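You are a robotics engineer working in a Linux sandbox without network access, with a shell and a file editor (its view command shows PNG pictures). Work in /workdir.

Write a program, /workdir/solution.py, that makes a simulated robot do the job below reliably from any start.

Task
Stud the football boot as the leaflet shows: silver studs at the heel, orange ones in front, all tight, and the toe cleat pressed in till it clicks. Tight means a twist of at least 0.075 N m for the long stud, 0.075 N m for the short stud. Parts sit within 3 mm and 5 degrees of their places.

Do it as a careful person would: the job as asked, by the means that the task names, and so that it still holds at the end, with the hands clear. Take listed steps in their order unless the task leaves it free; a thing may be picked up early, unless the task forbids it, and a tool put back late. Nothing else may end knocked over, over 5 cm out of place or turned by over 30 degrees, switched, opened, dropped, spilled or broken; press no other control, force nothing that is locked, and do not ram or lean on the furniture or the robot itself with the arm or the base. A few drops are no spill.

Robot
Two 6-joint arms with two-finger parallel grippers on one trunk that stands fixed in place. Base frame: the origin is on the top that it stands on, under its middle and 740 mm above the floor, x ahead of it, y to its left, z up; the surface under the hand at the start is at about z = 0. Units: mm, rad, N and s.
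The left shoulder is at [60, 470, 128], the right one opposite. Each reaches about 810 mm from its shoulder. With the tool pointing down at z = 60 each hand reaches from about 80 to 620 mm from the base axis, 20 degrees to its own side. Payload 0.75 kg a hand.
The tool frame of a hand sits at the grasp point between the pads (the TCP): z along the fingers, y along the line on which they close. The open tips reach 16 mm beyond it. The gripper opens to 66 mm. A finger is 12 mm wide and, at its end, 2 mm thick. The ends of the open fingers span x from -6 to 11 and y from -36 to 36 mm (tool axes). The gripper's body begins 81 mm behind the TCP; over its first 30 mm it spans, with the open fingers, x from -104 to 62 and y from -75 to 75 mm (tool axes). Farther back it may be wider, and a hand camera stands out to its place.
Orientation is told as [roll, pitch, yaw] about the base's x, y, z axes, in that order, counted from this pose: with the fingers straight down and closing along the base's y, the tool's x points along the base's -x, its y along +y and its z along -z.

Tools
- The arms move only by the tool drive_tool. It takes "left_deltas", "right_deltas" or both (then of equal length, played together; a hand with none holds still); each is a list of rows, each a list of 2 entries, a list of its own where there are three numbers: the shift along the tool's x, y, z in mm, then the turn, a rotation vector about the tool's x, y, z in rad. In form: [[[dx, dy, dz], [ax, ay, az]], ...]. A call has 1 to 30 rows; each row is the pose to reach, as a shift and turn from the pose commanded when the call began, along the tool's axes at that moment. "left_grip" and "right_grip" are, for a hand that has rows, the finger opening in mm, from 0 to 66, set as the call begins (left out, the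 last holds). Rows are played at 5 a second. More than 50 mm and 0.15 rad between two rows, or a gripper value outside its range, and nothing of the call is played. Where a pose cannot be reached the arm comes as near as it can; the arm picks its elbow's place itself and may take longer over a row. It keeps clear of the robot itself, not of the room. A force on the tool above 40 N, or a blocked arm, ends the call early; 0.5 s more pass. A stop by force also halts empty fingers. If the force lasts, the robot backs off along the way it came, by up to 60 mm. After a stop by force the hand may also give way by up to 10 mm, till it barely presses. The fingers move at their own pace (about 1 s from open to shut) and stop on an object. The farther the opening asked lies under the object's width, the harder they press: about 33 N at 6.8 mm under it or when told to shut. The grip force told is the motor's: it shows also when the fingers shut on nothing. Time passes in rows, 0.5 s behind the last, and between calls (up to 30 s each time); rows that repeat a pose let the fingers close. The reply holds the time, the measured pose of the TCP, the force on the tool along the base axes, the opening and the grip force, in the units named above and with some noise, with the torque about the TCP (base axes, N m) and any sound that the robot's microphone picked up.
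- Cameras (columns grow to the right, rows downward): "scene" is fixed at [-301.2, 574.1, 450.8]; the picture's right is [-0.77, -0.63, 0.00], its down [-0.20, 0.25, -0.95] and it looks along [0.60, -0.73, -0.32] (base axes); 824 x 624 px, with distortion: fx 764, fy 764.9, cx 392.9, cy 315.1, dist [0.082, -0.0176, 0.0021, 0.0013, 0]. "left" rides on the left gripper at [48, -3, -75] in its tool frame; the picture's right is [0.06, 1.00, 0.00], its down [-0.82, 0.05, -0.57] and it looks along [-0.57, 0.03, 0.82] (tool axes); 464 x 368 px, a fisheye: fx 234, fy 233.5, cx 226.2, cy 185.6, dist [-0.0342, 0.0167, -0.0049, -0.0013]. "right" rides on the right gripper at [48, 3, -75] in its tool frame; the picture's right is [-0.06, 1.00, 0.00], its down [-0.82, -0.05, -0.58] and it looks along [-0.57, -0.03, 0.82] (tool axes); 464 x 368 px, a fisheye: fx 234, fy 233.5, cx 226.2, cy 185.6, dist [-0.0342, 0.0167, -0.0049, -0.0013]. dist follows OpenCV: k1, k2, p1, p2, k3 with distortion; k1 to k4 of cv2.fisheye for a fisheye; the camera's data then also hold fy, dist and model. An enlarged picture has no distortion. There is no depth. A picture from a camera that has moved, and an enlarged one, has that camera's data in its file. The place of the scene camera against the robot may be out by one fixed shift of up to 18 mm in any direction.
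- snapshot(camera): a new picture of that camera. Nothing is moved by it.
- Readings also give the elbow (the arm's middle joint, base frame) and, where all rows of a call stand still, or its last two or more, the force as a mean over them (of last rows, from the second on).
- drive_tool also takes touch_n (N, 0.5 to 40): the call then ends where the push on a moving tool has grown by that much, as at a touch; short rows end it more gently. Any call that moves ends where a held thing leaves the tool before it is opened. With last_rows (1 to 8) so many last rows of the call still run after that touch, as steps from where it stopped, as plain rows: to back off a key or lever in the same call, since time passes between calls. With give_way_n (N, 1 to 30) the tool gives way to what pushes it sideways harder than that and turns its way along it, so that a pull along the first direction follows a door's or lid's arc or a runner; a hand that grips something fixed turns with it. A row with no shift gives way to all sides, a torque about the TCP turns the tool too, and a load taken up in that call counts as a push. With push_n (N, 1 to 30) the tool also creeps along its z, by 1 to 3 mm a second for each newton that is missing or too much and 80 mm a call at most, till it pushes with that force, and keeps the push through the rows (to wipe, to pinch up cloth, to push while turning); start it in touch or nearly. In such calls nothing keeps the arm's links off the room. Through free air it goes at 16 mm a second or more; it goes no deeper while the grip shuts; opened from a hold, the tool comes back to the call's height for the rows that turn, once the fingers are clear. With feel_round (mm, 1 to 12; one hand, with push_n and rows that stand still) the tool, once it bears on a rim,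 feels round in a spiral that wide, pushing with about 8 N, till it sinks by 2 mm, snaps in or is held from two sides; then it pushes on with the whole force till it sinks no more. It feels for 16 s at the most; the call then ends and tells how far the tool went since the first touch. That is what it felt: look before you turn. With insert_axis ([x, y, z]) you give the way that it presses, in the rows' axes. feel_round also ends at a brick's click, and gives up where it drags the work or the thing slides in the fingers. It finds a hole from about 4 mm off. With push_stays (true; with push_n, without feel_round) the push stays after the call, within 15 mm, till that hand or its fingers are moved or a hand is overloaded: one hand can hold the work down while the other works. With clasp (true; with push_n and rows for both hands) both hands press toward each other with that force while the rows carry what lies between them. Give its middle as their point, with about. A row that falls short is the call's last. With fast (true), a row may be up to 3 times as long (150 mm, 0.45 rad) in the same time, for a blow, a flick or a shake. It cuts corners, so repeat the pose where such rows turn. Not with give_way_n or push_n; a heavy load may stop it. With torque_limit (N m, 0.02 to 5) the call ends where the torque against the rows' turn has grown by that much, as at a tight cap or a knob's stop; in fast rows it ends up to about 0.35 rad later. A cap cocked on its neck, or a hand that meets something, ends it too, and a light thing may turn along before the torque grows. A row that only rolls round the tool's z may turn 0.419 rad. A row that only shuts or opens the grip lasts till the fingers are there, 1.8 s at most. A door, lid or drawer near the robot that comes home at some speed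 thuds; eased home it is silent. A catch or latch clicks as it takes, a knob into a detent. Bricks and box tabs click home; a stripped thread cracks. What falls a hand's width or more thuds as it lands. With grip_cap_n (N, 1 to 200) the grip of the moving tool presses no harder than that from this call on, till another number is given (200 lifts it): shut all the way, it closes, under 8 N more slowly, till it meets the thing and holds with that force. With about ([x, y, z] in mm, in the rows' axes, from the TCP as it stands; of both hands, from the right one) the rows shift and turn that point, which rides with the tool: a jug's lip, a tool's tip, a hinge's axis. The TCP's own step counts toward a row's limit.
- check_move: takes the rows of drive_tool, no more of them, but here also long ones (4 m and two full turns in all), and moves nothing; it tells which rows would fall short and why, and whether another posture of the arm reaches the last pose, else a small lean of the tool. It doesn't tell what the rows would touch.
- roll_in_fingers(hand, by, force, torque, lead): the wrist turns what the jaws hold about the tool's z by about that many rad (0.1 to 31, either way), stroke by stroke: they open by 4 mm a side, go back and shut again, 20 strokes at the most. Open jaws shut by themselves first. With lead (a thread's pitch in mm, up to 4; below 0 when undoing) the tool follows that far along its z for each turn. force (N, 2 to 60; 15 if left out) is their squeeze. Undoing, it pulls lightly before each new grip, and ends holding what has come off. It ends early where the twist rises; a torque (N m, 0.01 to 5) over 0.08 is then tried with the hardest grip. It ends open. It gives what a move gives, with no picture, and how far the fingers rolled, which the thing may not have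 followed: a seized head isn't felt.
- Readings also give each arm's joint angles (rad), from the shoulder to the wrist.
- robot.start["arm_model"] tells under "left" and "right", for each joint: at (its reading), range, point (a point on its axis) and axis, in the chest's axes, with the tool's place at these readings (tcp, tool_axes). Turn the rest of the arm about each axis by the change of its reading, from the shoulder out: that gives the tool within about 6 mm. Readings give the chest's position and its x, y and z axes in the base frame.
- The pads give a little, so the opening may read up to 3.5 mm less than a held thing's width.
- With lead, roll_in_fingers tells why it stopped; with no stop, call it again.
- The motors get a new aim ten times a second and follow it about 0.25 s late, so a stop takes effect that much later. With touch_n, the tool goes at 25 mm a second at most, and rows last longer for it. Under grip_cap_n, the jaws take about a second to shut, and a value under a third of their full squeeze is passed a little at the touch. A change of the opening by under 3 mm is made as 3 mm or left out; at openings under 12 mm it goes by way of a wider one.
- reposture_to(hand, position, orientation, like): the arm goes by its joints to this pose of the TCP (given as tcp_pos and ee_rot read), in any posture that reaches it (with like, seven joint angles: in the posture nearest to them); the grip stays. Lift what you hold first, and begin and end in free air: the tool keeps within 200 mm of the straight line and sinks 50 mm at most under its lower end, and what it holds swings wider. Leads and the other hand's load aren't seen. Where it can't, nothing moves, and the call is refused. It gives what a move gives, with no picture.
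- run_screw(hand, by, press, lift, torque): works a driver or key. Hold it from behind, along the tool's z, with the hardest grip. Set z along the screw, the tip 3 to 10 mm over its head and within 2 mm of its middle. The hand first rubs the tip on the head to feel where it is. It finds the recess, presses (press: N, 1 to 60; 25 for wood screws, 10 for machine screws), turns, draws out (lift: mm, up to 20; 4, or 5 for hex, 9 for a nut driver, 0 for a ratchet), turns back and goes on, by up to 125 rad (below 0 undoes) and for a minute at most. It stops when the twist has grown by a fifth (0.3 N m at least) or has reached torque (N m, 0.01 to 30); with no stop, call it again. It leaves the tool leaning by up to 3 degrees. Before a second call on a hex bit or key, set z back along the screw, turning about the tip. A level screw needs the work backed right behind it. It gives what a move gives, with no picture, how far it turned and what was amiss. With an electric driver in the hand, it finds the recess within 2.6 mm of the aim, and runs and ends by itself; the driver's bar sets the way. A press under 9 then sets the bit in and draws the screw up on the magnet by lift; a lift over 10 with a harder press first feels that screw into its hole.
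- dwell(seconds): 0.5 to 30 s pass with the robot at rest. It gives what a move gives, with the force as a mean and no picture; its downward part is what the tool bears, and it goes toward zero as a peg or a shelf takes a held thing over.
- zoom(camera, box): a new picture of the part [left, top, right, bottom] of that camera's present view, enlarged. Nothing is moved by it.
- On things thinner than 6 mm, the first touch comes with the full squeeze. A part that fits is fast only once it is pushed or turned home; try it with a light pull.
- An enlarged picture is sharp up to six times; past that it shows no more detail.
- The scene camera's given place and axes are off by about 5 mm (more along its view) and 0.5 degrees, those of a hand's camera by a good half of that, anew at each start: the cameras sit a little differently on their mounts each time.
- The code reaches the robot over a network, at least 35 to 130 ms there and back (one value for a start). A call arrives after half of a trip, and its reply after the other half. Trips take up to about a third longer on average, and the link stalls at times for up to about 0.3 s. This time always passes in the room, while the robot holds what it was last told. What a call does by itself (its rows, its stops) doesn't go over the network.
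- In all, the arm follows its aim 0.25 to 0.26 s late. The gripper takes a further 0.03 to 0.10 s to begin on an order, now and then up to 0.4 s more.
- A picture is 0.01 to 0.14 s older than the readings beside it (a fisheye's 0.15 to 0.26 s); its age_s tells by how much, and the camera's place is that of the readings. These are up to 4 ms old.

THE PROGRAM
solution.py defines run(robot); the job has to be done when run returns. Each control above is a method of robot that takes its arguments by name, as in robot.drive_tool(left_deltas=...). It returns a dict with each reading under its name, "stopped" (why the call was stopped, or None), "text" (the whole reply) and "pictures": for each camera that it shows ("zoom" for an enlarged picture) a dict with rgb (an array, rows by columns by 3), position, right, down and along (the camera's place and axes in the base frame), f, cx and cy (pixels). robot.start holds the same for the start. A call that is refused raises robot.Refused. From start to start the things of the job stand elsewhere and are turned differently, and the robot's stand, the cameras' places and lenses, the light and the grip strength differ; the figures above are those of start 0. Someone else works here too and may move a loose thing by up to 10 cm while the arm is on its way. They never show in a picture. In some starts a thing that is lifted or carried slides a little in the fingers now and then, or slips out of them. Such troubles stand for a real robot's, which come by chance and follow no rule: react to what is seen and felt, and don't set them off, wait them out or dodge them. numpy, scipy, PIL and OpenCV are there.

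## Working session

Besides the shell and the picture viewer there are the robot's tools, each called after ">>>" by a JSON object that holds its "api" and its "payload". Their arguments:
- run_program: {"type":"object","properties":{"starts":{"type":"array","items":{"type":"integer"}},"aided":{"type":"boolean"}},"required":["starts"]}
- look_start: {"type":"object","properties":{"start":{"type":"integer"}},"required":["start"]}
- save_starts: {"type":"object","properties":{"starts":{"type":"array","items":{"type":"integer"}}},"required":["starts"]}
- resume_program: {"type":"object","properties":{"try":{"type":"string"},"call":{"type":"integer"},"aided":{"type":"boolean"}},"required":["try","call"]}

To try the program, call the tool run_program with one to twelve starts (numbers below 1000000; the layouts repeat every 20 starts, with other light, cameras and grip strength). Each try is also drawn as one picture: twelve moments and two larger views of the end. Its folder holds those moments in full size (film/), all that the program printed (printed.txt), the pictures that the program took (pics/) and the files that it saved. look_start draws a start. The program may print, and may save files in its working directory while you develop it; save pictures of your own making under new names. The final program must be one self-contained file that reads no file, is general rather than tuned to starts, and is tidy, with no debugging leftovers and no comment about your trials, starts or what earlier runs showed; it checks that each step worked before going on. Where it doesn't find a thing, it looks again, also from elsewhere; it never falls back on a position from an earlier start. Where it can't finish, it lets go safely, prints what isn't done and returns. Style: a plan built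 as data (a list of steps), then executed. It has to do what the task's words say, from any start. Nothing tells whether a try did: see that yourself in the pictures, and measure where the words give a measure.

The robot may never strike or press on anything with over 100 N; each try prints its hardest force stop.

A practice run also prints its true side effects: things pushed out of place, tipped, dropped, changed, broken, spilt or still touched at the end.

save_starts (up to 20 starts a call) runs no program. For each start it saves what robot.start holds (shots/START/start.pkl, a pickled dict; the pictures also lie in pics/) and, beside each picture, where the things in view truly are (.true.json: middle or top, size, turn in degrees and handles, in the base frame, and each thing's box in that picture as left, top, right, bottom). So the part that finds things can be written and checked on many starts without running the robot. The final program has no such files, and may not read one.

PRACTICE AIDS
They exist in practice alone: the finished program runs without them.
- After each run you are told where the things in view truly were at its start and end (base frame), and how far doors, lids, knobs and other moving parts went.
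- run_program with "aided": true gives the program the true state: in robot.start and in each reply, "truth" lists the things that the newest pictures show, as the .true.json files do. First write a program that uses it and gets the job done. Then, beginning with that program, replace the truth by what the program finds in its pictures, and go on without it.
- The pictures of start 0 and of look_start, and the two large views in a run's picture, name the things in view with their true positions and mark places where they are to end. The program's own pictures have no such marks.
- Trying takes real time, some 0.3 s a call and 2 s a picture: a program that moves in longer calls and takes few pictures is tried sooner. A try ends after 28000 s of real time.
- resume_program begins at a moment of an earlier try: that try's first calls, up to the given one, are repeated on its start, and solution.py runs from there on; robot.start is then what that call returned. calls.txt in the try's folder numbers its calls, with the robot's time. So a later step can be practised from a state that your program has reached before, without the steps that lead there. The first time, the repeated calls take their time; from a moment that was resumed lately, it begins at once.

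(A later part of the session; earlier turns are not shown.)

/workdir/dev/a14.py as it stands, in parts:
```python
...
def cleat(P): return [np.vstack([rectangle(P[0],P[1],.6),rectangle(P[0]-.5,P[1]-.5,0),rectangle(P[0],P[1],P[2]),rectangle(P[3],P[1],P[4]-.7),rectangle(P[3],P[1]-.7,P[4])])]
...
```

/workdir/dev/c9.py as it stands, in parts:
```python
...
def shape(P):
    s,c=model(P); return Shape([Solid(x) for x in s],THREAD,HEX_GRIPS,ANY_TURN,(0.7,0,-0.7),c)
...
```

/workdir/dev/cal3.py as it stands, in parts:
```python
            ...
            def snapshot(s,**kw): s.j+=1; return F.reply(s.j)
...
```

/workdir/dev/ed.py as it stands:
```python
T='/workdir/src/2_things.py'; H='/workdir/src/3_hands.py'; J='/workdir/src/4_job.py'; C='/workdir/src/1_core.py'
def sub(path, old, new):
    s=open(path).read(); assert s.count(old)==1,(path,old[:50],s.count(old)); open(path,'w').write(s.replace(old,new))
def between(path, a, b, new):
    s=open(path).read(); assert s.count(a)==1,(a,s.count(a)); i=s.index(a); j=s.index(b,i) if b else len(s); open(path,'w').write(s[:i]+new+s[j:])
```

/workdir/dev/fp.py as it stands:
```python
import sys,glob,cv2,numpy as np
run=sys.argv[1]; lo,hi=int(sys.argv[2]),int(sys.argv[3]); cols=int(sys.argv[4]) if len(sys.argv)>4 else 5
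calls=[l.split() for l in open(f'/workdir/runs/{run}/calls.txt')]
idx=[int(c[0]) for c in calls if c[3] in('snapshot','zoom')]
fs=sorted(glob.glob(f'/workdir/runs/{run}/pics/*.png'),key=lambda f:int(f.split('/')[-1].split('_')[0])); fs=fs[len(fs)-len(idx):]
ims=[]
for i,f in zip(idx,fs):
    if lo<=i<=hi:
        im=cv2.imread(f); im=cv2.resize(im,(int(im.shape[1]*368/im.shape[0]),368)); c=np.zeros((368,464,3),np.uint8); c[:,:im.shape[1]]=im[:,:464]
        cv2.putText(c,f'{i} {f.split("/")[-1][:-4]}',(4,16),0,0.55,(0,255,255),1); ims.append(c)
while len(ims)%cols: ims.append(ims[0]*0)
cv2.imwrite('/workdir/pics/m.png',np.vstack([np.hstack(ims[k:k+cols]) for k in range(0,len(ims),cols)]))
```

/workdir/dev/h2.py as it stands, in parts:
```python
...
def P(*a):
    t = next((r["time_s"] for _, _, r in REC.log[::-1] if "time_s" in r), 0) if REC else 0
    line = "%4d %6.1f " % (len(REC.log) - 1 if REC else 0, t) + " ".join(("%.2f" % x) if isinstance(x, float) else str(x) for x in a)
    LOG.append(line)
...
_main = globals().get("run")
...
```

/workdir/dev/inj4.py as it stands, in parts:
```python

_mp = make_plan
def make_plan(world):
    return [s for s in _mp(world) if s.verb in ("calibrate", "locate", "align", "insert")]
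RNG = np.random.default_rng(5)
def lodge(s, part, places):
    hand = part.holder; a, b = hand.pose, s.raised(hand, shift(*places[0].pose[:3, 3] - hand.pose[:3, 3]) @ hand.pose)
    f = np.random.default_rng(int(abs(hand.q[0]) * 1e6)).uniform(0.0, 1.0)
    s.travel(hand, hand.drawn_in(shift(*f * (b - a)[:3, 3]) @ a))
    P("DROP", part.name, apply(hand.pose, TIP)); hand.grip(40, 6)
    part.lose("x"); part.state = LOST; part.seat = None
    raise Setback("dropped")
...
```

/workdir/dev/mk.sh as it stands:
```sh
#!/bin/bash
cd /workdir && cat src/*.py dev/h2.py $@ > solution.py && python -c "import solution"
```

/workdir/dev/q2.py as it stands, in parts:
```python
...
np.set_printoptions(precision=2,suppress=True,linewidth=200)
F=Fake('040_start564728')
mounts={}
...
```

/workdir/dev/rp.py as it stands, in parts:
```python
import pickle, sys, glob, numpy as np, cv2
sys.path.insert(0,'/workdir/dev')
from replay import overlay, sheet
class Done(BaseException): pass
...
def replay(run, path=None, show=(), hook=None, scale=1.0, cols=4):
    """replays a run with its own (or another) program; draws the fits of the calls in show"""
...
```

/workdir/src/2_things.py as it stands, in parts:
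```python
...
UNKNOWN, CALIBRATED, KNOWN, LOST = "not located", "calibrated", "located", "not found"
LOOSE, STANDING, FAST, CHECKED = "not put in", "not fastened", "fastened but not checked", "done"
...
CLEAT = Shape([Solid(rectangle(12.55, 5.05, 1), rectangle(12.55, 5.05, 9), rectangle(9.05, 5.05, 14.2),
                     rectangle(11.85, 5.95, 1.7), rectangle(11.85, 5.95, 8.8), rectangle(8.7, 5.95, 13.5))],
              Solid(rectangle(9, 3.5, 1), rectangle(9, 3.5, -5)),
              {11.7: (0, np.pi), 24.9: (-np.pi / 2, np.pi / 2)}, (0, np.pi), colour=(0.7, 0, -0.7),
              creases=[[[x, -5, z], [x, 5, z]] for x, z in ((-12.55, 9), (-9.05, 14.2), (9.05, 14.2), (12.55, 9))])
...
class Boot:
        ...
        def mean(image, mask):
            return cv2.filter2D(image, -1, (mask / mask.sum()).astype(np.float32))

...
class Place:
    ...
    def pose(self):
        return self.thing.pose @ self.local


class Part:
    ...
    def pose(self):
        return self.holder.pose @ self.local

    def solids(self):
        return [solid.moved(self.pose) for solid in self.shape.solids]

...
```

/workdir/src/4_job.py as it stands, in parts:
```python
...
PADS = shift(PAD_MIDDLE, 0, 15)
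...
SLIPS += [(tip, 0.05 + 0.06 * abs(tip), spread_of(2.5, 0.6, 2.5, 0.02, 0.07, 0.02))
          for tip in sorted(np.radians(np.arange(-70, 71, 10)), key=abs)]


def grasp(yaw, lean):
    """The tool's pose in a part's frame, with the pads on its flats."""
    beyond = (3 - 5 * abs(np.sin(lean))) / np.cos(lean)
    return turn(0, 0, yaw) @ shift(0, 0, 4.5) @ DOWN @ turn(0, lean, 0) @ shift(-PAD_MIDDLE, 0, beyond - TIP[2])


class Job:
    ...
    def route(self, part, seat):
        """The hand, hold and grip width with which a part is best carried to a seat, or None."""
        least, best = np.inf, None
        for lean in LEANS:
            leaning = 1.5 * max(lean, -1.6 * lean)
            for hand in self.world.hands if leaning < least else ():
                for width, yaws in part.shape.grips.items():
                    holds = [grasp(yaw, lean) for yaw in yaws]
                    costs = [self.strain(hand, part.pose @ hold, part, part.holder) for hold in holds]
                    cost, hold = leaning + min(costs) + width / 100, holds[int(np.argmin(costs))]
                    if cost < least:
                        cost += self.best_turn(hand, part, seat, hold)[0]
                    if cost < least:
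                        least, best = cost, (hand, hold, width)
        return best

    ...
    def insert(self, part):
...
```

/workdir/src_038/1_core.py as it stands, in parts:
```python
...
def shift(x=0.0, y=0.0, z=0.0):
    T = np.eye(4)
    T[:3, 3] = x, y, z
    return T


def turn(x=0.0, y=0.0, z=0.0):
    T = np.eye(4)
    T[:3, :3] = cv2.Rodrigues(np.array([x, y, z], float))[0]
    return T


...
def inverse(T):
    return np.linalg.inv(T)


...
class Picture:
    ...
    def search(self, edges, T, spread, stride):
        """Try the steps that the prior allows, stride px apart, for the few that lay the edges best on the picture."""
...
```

```bash
cd /workdir && PYTHONPATH=dev python - <<'EOF'
from ed import *
sub(J,"np.arange(-80, 81, 10)","np.arange(-70, 71, 10)")
EOF
cat > dev/q11.py <<'EOF'
import sys; sys.path.insert(0,'/workdir/dev')
from rp import *
mounts={}
def hook(n,F):
    c=n['Hand'].calibrate
    def cal(s):
        r=c(s)
        if r: mounts[s.side]=s.mount
        if len(mounts)==2: raise Done('cal')
        return r
    n['Hand'].calibrate=cal
replay('040_start564728',hook=hook)
open('/workdir/dev/inj5.py','w').write('''
_mp = make_plan
def make_plan(world):
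    world.right.mount = np.array(%r); world.left.mount = np.array(%r)
    world.left.state = world.right.state = CALIBRATED
    for p, s in zip(world.parts[:2], world.sockets):
        p.holder, p.local, p.seat, p.state = world.boot, s.local, s, CHECKED
    p = world.parts[2]; p.holder, p.local, p.width, p.seat = world.right, inverse(grasp(0, np.radians(15))), 16.0, world.sockets[4]
    return [s for s in _mp(world) if s.subject not in world.parts[3:]]
''' % (mounts['right'].tolist(),mounts['left'].tolist()))
EOF
python dev/q11.py; cat > dev/inj6.py <<'EOF'

_mp = make_plan
def make_plan(world):
    return [s for s in _mp(world) if s.verb != "screw"]
PAIRS = [(55, 15), (-45, 0), (45, 0), (-35, 10), (65, 20), (-55, 0), (40, 0)]
_take, _release, _L = Job.take, Job.release, LEANS
def release(s, part, thing, local):
    _release(s, part, thing, local)
    if not hasattr(part, "staged") and (part.state == STANDING or part.shape is CLEAT): part.staged = True; part.state = LOOSE
Job.release = release
_press = Job.press
def press(s, cleat):
    if not hasattr(cleat, "staged"): s.release(cleat, s.boot, cleat.seat.local @ shift(0, 0, 2.5))
    else: _press(s, cleat)
Job.press = press
def take(s, part, places):
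    global LEANS
    if getattr(part, "staged", 0) is not True: return _take(s, part, places)
    k = s.world.parts.index(part); true, told = PAIRS[(k + int(s.boot.pose[0, 3] / 20) % 2 * 3) % 7]
    if part.shape is CLEAT: true, told = 40 * np.sign(true), 0
    LEANS = np.radians([true]); part.staged = 1
    try: _take(s, part, places)
    finally: LEANS = _L
    P("STAGED", true, told); part.local = PADS @ turn(0, np.radians(true - told), 0) @ inverse(PADS) @ part.local
Job.take = take
def print(*a): pass
EOF
dev/mk.sh dev/inj5.py
```

```text
cal
```

>>> {"api": "resume_program", "payload": {"try": "039_start564728", "call": 284}}

```text
start 564728: the program ran to its end; ended at 485 s after 0 calls; force stops 0; side effects: boot stud6 is still touched; picture: runs/047_start564728/film.png
truly, at the start (base frame, mm): mounted football boot middle [302.0, 1.0, 85.0], turned -13.0 degrees; long stud middle [355.0, 190.0, 25.0], turned -90.0 degrees; long stud middle [295.0, 190.0, 25.0], turned -90.0 degrees; short stud middle [370.0, -230.0, 23.0], turned -90.0 degrees; short stud middle [315.0, -230.0, 23.0], turned -90.0 degrees; short stud middle [370.0, -285.0, 23.0], turned -90.0 degrees; short stud middle [315.0, -285.0, 23.0], turned -90.0 degrees; toe cleat middle [260.0, -257.0, 24.0], turned -90.0 degrees; stud kit board middle [325.0, -25.0, 10.0], turned -90.0 degrees; stud leaflet middle [620.0, -25.0, 133.0], turned -90.0 degrees
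truly, at the end (base frame, mm): mounted football boot middle [301.0, 0.0, 85.0], turned -13.0 degrees; long stud middle [211.0, 40.0, 168.0], turned -13.0 degrees; long stud middle [202.0, -1.0, 167.0], turned -103.0 degrees; short stud middle [370.0, -230.0, 23.0], turned -90.0 degrees; short stud middle [315.0, -230.0, 23.0], turned -90.0 degrees; short stud middle [370.0, -285.0, 23.0], turned -90.0 degrees; short stud middle [376.0, 12.0, 216.0], turned -5.0 degrees; toe cleat middle [260.0, -257.0, 24.0], turned -90.0 degrees; stud kit board middle [325.0, -25.0, 10.0], turned -90.0 degrees; stud leaflet middle [620.0, -25.0, 133.0], turned -90.0 degrees
   ~~~~~~~~~~~~~~~~~~~~~~~~~~~~^^^^^
  File "solution.py", line 1465, in run
    job = Job(robot)
  File "solution.py", line 1021, in __init__
    self.world = World(robot)
                 ~~~~~^^^^^^^
  File "solution.py", line 850, in __init__
    self.left, self.right = self.hands = Hand(robot, "left", self.sounds), Hand(robot, "right", self.sounds)
                                         ~~~~^^^^^^^^^^^^^^^^^^^^^^^^^^^^
  File "solution.py", line 639, in __init__
    self.lens = Picture(robot.start["pictures"][side])
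                        ~~~~~~~~~~~~~~~~~~~~~~~^^^^^^
KeyError: 'left'

   0  484.9 END real 0.01
```

```bash
cd /workdir && cat >> dev/inj5.py <<'EOF'
def main(robot):
    robot.start = dict(robot.start); robot.start["pictures"] = {k: robot.snapshot(camera=k)["pictures"][k] for k in ("left", "right")}
    _main(robot)
EOF
dev/mk.sh dev/inj5.py
```

```text
(no output)
```

>>> {"api": "resume_program", "payload": {"try": "039_start564728", "call": 284}}

```text
start 564728: the program ran to its end; ended at 627 s after 57 calls; force stops 0; side effects: none; picture: runs/048_start564728/film.png
truly, at the start (base frame, mm): mounted football boot middle [302.0, 1.0, 85.0], turned -13.0 degrees; long stud middle [355.0, 190.0, 25.0], turned -90.0 degrees; long stud middle [295.0, 190.0, 25.0], turned -90.0 degrees; short stud middle [370.0, -230.0, 23.0], turned -90.0 degrees; short stud middle [315.0, -230.0, 23.0], turned -90.0 degrees; short stud middle [370.0, -285.0, 23.0], turned -90.0 degrees; short stud middle [315.0, -285.0, 23.0], turned -90.0 degrees; toe cleat middle [260.0, -257.0, 24.0], turned -90.0 degrees; stud kit board middle [325.0, -25.0, 10.0], turned -90.0 degrees; stud leaflet middle [620.0, -25.0, 133.0], turned -90.0 degrees
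truly, at the end (base frame, mm): mounted football boot middle [301.0, 0.0, 85.0], turned -13.0 degrees; long stud middle [211.0, 40.0, 168.0], turned -13.0 degrees; long stud middle [202.0, -1.0, 167.0], turned -103.0 degrees; short stud middle [370.0, -230.0, 23.0], turned -90.0 degrees; short stud middle [315.0, -230.0, 23.0], turned -90.0 degrees; short stud middle [370.0, -285.0, 23.0], turned -90.0 degrees; short stud middle [350.0, 16.0, 164.0], turned 113.0 degrees; toe cleat middle [260.0, -257.0, 24.0], turned -90.0 degrees
insert orange stud: the orange stud has tipped in the fingers
insert orange stud: stopped in row 30 (right hand): the held thing left the tool; the commanded pose is now the measured one
insert orange stud: the orange stud is not between the fingers
Not done: one orange stud is not found.
Not done: one orange stud is not put in.
Not done: one orange stud is not put in.
Not done: one orange stud is not put in.
Not done: one toe cleat is not put in.
  57  627.0 END real 147.76
```

```bash
cd /workdir && cut -c1-260 runs/048_start564728/log.txt | head -50; python dev/fp.py 048_start564728 1 330 4; tail -60 runs/048_start564728/calls.txt | head -5
```

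```text
   2  484.9 LOCATE boot
   3  485.9    renew r [ -1.72   0.56   5.73  -6.45 -12.09  -1.25]
   3  485.9    renew r [ -1.72   0.56   5.73  -6.45 -12.09  -1.25]
   5  492.5    find r boot False pose [260.   0. 163.   0.   0.]
   7  495.5    find r boot True pose [293.5   -7.39 162.77 -12.45   1.14]
   7  495.5 LOCATE kit board
   9  500.1    find r kit board True pose [318.08 -26.5   -0.    -0.     0.  ]
   9  500.1 ALIGN right hand
  11  504.3    track r boot True share 0.96 n 168 step [0.55 0.35 1.72] pose [294.64  -4.65 162.89 -12.18   1.4 ]
  11  504.3 ALIGN left hand
  13  509.4    renew l [ 0.   0.1  0.1 -2.  -0.  -0. ]
  13  509.4    renew l [ 0.   0.1  0.1 -2.  -0.  -0. ]
  15  513.4    track l boot True share 0.97 n 310 step [3.08 3.37 1.51] pose [296.81  -4.47 161.93 -13.23   1.31]
  15  513.4 INSERT orange stud
  15  513.4 LODGE orange stud 
  19  528.1    track r boot True share 0.95 n 192 step [-1.03 -1.51  1.15] pose [295.66  -5.49 161.9  -13.38   1.19]
  21  530.0 !! SETBACK the orange stud has tipped in the fingers
  21  530.0    hold orange stud at [-1.68 -0.1  21.43] lean 60.07 moved [  1.98  -0.1   -3.48  -0.24 -45.07  -0.04] [0.49, 0.54, 0.42, 0.65, 0.44, 0.65, 1.0]
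  21  530.0 RECOVER
  22  533.1 INSERT orange stud
  22  533.1 LODGE orange stud 
  23  540.9    drive: stopped in row 30 (right hand): the held thing left the tool
  23  540.9 !! SETBACK stopped in row 30 (right hand): the held thing left the tool; the commanded pose is now the measured one
  23  540.9 RECOVER
  24  541.7    renew r [-0. -0.  0.  0. -0. -0.]
  24  541.7    renew r [-0. -0.  0.  0. -0. -0.]
  24  541.7 INSERT orange stud
  24  541.7 LODGE orange stud 
  24  541.7    renew r [-0. -0.  0.  0. -0. -0.]
  24  541.7    renew r [-0. -0.  0.  0. -0. -0.]
  26  545.8    track r boot True share 0.93 n 44 step [-0.51 -0.06  0.77] pose [295.3   -5.6  161.92 -13.46   1.16]
  27  548.3 !! SETBACK the orange stud is not between the fingers
  27  548.3    hold orange stud at [ -10. -260.   20.] lean 180.00 moved [   5.15 -259.88   -7.52    0.08 -119.94   -0.27] []
  27  548.3 RECOVER
  28  550.9 SEEK orange stud
  31  560.4    track l boot True share 0.95 n 295 step [ 0.54 -0.06  1.33] pose [296.55  -5.42 161.87 -13.36   1.12]
  33  562.4    track l boot True share 0.94 n 308 step [-0.25 -0.11 -0.05] pose [297.06  -5.26 161.83 -13.46   1.12]
  34  562.4    measure orange stud share 0.00 step [-3.39  4.95 -1.87  0.03 -0.43  8.06] local [67.91 32.35  3.13  8.06  0.43] in tool [ 7.42 -2.55 52.32] []
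  34  562.4    measure orange stud share 0.00 step [-3.3   4.7  -2.27 -0.45 -0.35  5.85] local [68.   32.1   2.73  5.85  0.57] in tool [ 7.22 -2.62 52.75] []
  34  562.4 !! SETBACK the orange stud does not stand in its place
  38  575.8    track r kit board True share 0.95 n 404 step [-1.2  -0.21 -1.51] pose [325.58 -27.06   0.01  -0.79   0.01]
  40  579.0    track r kit board True share 0.95 n 364 step [-0.83 -0.26 -0.55] pose [323.99 -27.41   0.01  -0.86   0.03]
  41  579.0    measure orange stud share 0.00 step [ 0.72  2.31  0.41 -0.15  0.05 -0.05] local [  -9.28 -257.69   20.41   -0.05    0.16] in tool [ 3.09 -0.51 41.49] []
  41  579.0    measure orange stud share 0.00 step [ 0.59 -7.3  -1.21  0.04 -0.24 -5.67] local [  -9.41 -267.3    18.79   -5.67    0.24] in tool [11.5  -5.2  43.08] []
  41  579.0 !! SETBACK the orange stud does not stand in its place
  45  593.5    track l boot True share 0.89 n 388 step [-0.1   2.13  0.07] pose [297.13  -5.27 162.02 -13.39   1.13]
  47  595.3    track l boot True share 0.85 n 414 step [-0.18  0.11  0.27] pose [297.04  -5.29 162.02 -13.4    1.12]
  48  595.3    measure orange stud share 0.00 step [-2.79 -1.81 -1.15  0.63  0.39 -7.41] local [68.51 25.59  3.85 -7.41  0.74] in tool [ 6.03  0.3  41.1 ] []
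  48  595.3    measure orange stud share 0.00 step [ -0.82   4.35  -8.79   1.23   1.5  -14.63] local [ 70.48  31.75  -3.79 -14.62   1.94] in tool [-0.54  2.64 48.29] []
  48  595.3 !! SETBACK the orange stud does not stand in its place
282 481.2 s snapshot
283 481.9 s zoom
284 484.9 s drive_tool
285 484.9 s snapshot
286 485.0 s snapshot
```

View /workdir/runs/048_start564728/film.png

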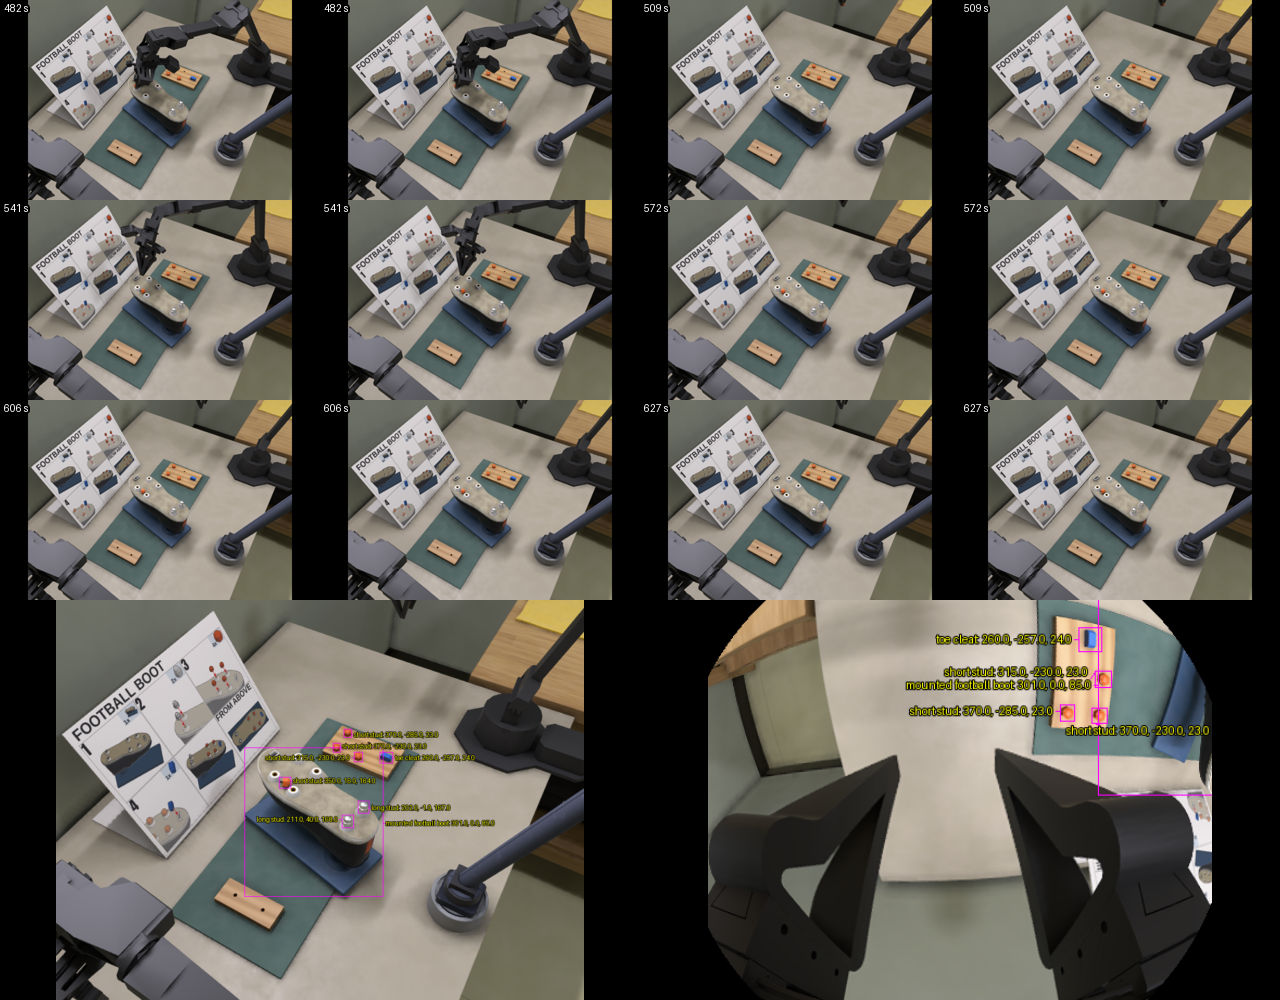

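```bash
cd /workdir && cat > dev/q12.py <<'EOF'
import glob,re,sys,numpy as np
np.set_printoptions(precision=1,suppress=True,linewidth=200)
rows=[]
for d in sorted(glob.glob('/workdir/runs/0[2-4]*/log.txt')):
    cur=None
    if d.split('/')[3][:3] in('037','047','048'): continue
    for l in open(d):
        w=l.split()
        if len(w)<3: continue
        m=re.search(r'measure (\w+ \w+) share (\S+) step \[(.*?)\] local \[(.*?)\] in tool \[(.*?)\]',l)
        if w[2]=='grip' and re.search(r'grip \([\d.]+, 4\)',l): cur=dict(run=d.split('/')[3],t=float(w[1]),p=[],name=name,pre=last,f=float(w[-1])); rows.append(cur)
        elif m:
            name=m[1]; last=np.array(m[5].split(),float)
            if cur is not None and float(m[2])>.6: cur['p'].append((float(w[1])-cur['t'],last,float(m[4].split()[4])))
        elif w[2] in('SCREW','PRESS','TAKE','RECOVER') or re.search(r'grip \([\d.]+,\)',l): cur=None
rows=[r for r in rows if len(r['p'])>=3 and not (r['name'][0]=='o' and 10<r['p'][0][2]<40)]
for r in rows: r['d']=np.diff([r['pre'][2]]+[p[1][2] for p in r['p'][:3]]); r['dt']=np.diff([0]+[p[0] for p in r['p'][:3]])
d=np.array([r['d'] for r in rows]); dt=np.array([r['dt'] for r in rows]); print(len(rows),'leg times',dt.mean(0))
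for k in range(3): print('leg',k,'median',np.median(d[:,k]).round(2),'share>1',(d[:,k]-np.median(d[:,k])>1).mean().round(3),np.sort(d[:,k])[-14:])
per={}
for r in rows: per.setdefault(r['run'],[]).append(r['d'][1]>1)
per={k:v for k,v in per.items() if len(v)>=4}
print(len(per),'starts; slides per start',np.bincount([sum(v) for v in per.values()]),'mean carries',np.mean([len(v) for v in per.values()]))
for n in 'sot':
    B=[r for r in rows if r['name'][0]==n]; print(n,len(B),'z first',np.percentile([r['p'][0][1][2] for r in B],[0,10,50,90,100]),'z max',np.sort([max(p[1][2] for p in r['p']) for r in B])[-8:])
f=np.array([r['f'] for r in rows]); s=d[:,1]>1
for lo,hi in((0,27),(27,32),(32,37),(37,99)): k=(f>=lo)&(f<hi); print('force',lo,hi,k.sum(),s[k].mean().round(2),d[k&s,1].mean().round(1))
for lo,hi in((0,6),(6,7.5),(7.5,9),(9,99)): k=(dt[:,1]>=lo)&(dt[:,1]<hi); print('time',lo,hi,k.sum(),s[k].mean().round(2))
EOF
python dev/q12.py; cat runs/028_start5834/printed.txt | head -5
```

```text
440 leg times [3.1 7.6 9.9]
leg 0 median 0.04 share>1 0.061 [1.9 1.9 2.1 2.1 2.1 2.2 2.4 2.5 2.6 2.6 2.7 2.7 3.4 3.9]
leg 1 median 0.02 share>1 0.105 [2.2 2.2 2.2 2.4 2.4 2.4 2.5 2.6 2.7 3.1 3.2 3.8 4.  4.6]
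leg 2 median -0.01 share>1 0.011 [0.5 0.5 0.5 0.6 0.6 0.7 0.8 0.9 0.9 1.1 1.5 1.7 2.3 2.5]
67 starts; slides per start [44  9 10  3  1] mean carries 5.776119402985074
s 137 z first [16.9 17.6 18.7 19.7 21.8] z max [21.  21.  21.4 21.8 22.2 22.3 22.4 22.5]
o 177 z first [16.8 17.1 17.8 18.5 20.5] z max [21.  21.3 22.  22.4 22.4 22.5 22.8 23. ]
t 126 z first [16.4 17.4 18.3 19.7 22. ] z max [20.3 20.9 21.2 21.5 21.5 21.8 21.9 22.1]
force 0 27 135 0.1 2.0
force 27 32 245 0.11 2.0
force 32 37 60 0.08 1.5
force 37 99 0 nan nan
time 0 6 114 0.05
time 6 7.5 147 0.11
time 7.5 9 78 0.13
time 9 99 101 0.15
insert orange stud: stopped in row 16 (right hand): the held thing left the tool; the commanded pose is now the measured one
insert orange stud: the orange stud is not between the fingers
insert orange stud: the orange stud has not gone into its place
press toe cleat: the toe cleat does not click
Not done: one orange stud is not found./workdir/dev/q12.py:27: RuntimeWarning: Mean of empty slice.
  for lo,hi in((0,27),(27,32),(32,37),(37,99)): k=(f>=lo)&(f<hi); print('force',lo,hi,k.sum(),s[k].mean().round(2),d[k&s,1].mean().round(1))
numpy/_core/_methods.py:144: RuntimeWarning: invalid value encountered in scalar divide
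  ret = ret.dtype.type(ret / rcount)
```

```bash
cd /workdir && PYTHONPATH=dev python - <<'EOF'
from ed import *
sub(J,'''def grasp(yaw, lean):
    """The tool's pose in a part's frame, with the pads on its flats."""
    beyond = (3 - 5 * abs(np.sin(lean))) / np.cos(lean)
''','''def grasp(shape, yaw, lean):
    """The tool's pose in a part's frame, with the pads as far down its flats as they can go."""
    beyond = (4 - shape.solids[0].points[:, 2].min() - 5 * abs(np.sin(lean))) / np.cos(lean)
''')
sub(J,"[grasp(yaw, lean) for yaw in yaws]","[grasp(part.shape, yaw, lean) for yaw in yaws]")
EOF
dev/mk.sh dev/inj6.py
```

```text
(no output)
```

>>> {"api": "run_program", "payload": {"starts": [0,8,13,17]}}

```text
start 0: the program ran to its end; ended at 1062 s after 671 calls; force stops 0; side effects: none; picture: runs/049_start0/film.png
truly, at the start (base frame, mm): mounted football boot middle [220.0, 5.0, 85.0], turned -65.0 degrees; long stud middle [255.0, 240.0, 25.0], turned -90.0 degrees; long stud middle [195.0, 240.0, 25.0], turned -90.0 degrees; short stud middle [270.0, -180.0, 23.0], turned -90.0 degrees; short stud middle [215.0, -180.0, 23.0], turned -90.0 degrees; short stud middle [270.0, -235.0, 23.0], turned -90.0 degrees; short stud middle [215.0, -235.0, 23.0], turned -90.0 degrees; toe cleat middle [160.0, -207.0, 24.0], turned -90.0 degrees; stud kit board middle [225.0, 25.0, 10.0], turned -90.0 degrees; stud leaflet middle [520.0, 25.0, 133.0], turned -90.0 degrees
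truly, at the end (base frame, mm): mounted football boot middle [220.0, 1.0, 85.0], turned -67.0 degrees; long stud middle [201.0, 97.0, 173.0], turned 84.0 degrees; long stud middle [162.0, 81.0, 173.0], turned 174.0 degrees; short stud middle [217.0, -78.0, 171.0], turned 171.0 degrees; short stud middle [200.0, -32.0, 171.0], turned 53.0 degrees; short stud middle [274.0, -54.0, 171.0], turned 159.0 degrees; short stud middle [257.0, -7.0, 171.0], turned 98.0 degrees; toe cleat middle [258.0, -104.0, 164.0], turned 113.0 degrees

start 8: the program ran to its end; ended at 869 s after 524 calls; force stops 0; side effects: none; picture: runs/049_start8/film.png
truly, at the start (base frame, mm): mounted football boot middle [302.0, 0.0, 85.0], turned -13.0 degrees; long stud middle [355.0, 190.0, 25.0], turned -90.0 degrees; long stud middle [295.0, 190.0, 25.0], turned -90.0 degrees; short stud middle [370.0, -230.0, 23.0], turned -90.0 degrees; short stud middle [315.0, -230.0, 23.0], turned -90.0 degrees; short stud middle [370.0, -285.0, 23.0], turned -90.0 degrees; short stud middle [315.0, -285.0, 23.0], turned -90.0 degrees; toe cleat middle [260.0, -257.0, 24.0], turned -90.0 degrees; stud kit board middle [325.0, -25.0, 10.0], turned -90.0 degrees; stud leaflet middle [620.0, -25.0, 133.0], turned -90.0 degrees
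truly, at the end (base frame, mm): mounted football boot middle [309.0, 1.0, 85.0], turned -13.0 degrees; long stud middle [220.0, 43.0, 173.0], turned -43.0 degrees; long stud middle [211.0, 2.0, 173.0], turned -133.0 degrees; short stud middle [371.0, -231.0, 23.0], turned -90.0 degrees; short stud middle [316.0, -231.0, 23.0], turned -90.0 degrees; short stud middle [339.0, 440.0, 10.0], turned -117.0 degrees; short stud middle [385.0, 12.0, 171.0], turned -29.0 degrees; toe cleat middle [261.0, -258.0, 24.0], turned -90.0 degrees

start 13: the program ran to its end; ended at 815 s after 490 calls; force stops 1, the hardest at 40 N; side effects: none; picture: runs/049_start13/film.png
truly, at the start (base frame, mm): mounted football boot middle [277.0, 84.0, 85.0], turned 9.0 degrees; long stud middle [305.0, 190.0, 25.0], turned -90.0 degrees; long stud middle [245.0, 190.0, 25.0], turned -90.0 degrees; short stud middle [320.0, -230.0, 23.0], turned -90.0 degrees; short stud middle [265.0, -230.0, 23.0], turned -90.0 degrees; short stud middle [320.0, -285.0, 23.0], turned -90.0 degrees; short stud middle [265.0, -285.0, 23.0], turned -90.0 degrees; toe cleat middle [210.0, -257.0, 24.0], turned -90.0 degrees; stud kit board middle [275.0, -25.0, 10.0], turned -90.0 degrees; stud leaflet middle [570.0, -26.0, 133.0], turned -88.0 degrees
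truly, at the end (base frame, mm): mounted football boot middle [277.0, 85.0, 85.0], turned 10.0 degrees; long stud middle [179.0, 89.0, 173.0], turned -110.0 degrees; long stud middle [186.0, 48.0, 173.0], turned -110.0 degrees; short stud middle [304.0, 59.0, 171.0], turned -79.0 degrees; short stud middle [353.0, 64.0, 171.0], turned 115.0 degrees; short stud middle [293.0, 120.0, 171.0], turned -96.0 degrees; short stud middle [342.0, 125.0, 171.0], turned -169.0 degrees; toe cleat middle [388.0, 99.0, 164.0], turned -170.0 degrees

start 17: the program ran to its end; ended at 893 s after 516 calls; force stops 0; side effects: none; picture: runs/049_start17/film.png
truly, at the start (base frame, mm): mounted football boot middle [249.0, -11.0, 83.0], turned -171.0 degrees; long stud middle [305.0, 190.0, 25.0], turned -90.0 degrees; long stud middle [245.0, 190.0, 25.0], turned -90.0 degrees; short stud middle [320.0, -230.0, 23.0], turned -90.0 degrees; short stud middle [265.0, -230.0, 23.0], turned -90.0 degrees; short stud middle [320.0, -285.0, 23.0], turned -90.0 degrees; short stud middle [265.0, -285.0, 23.0], turned -90.0 degrees; toe cleat middle [210.0, -257.0, 24.0], turned -90.0 degrees; stud kit board middle [275.0, -25.0, 10.0], turned -90.0 degrees; stud leaflet middle [570.0, 49.0, 133.0], turned -88.0 degrees
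truly, at the end (base frame, mm): mounted football boot middle [246.0, -7.0, 83.0], turned -174.0 degrees; long stud middle [339.0, 23.0, 173.0], turned -144.0 degrees; long stud middle [343.0, -18.0, 173.0], turned 7.0 degrees; short stud middle [320.0, -230.0, 23.0], turned -90.0 degrees; short stud middle [265.0, -230.0, 23.0], turned -90.0 degrees; short stud middle [378.0, 451.0, 8.0], turned -158.0 degrees; short stud middle [221.0, 22.0, 169.0], turned -160.0 degrees; toe cleat middle [210.0, -258.0, 24.0], turned -90.0 degrees
```

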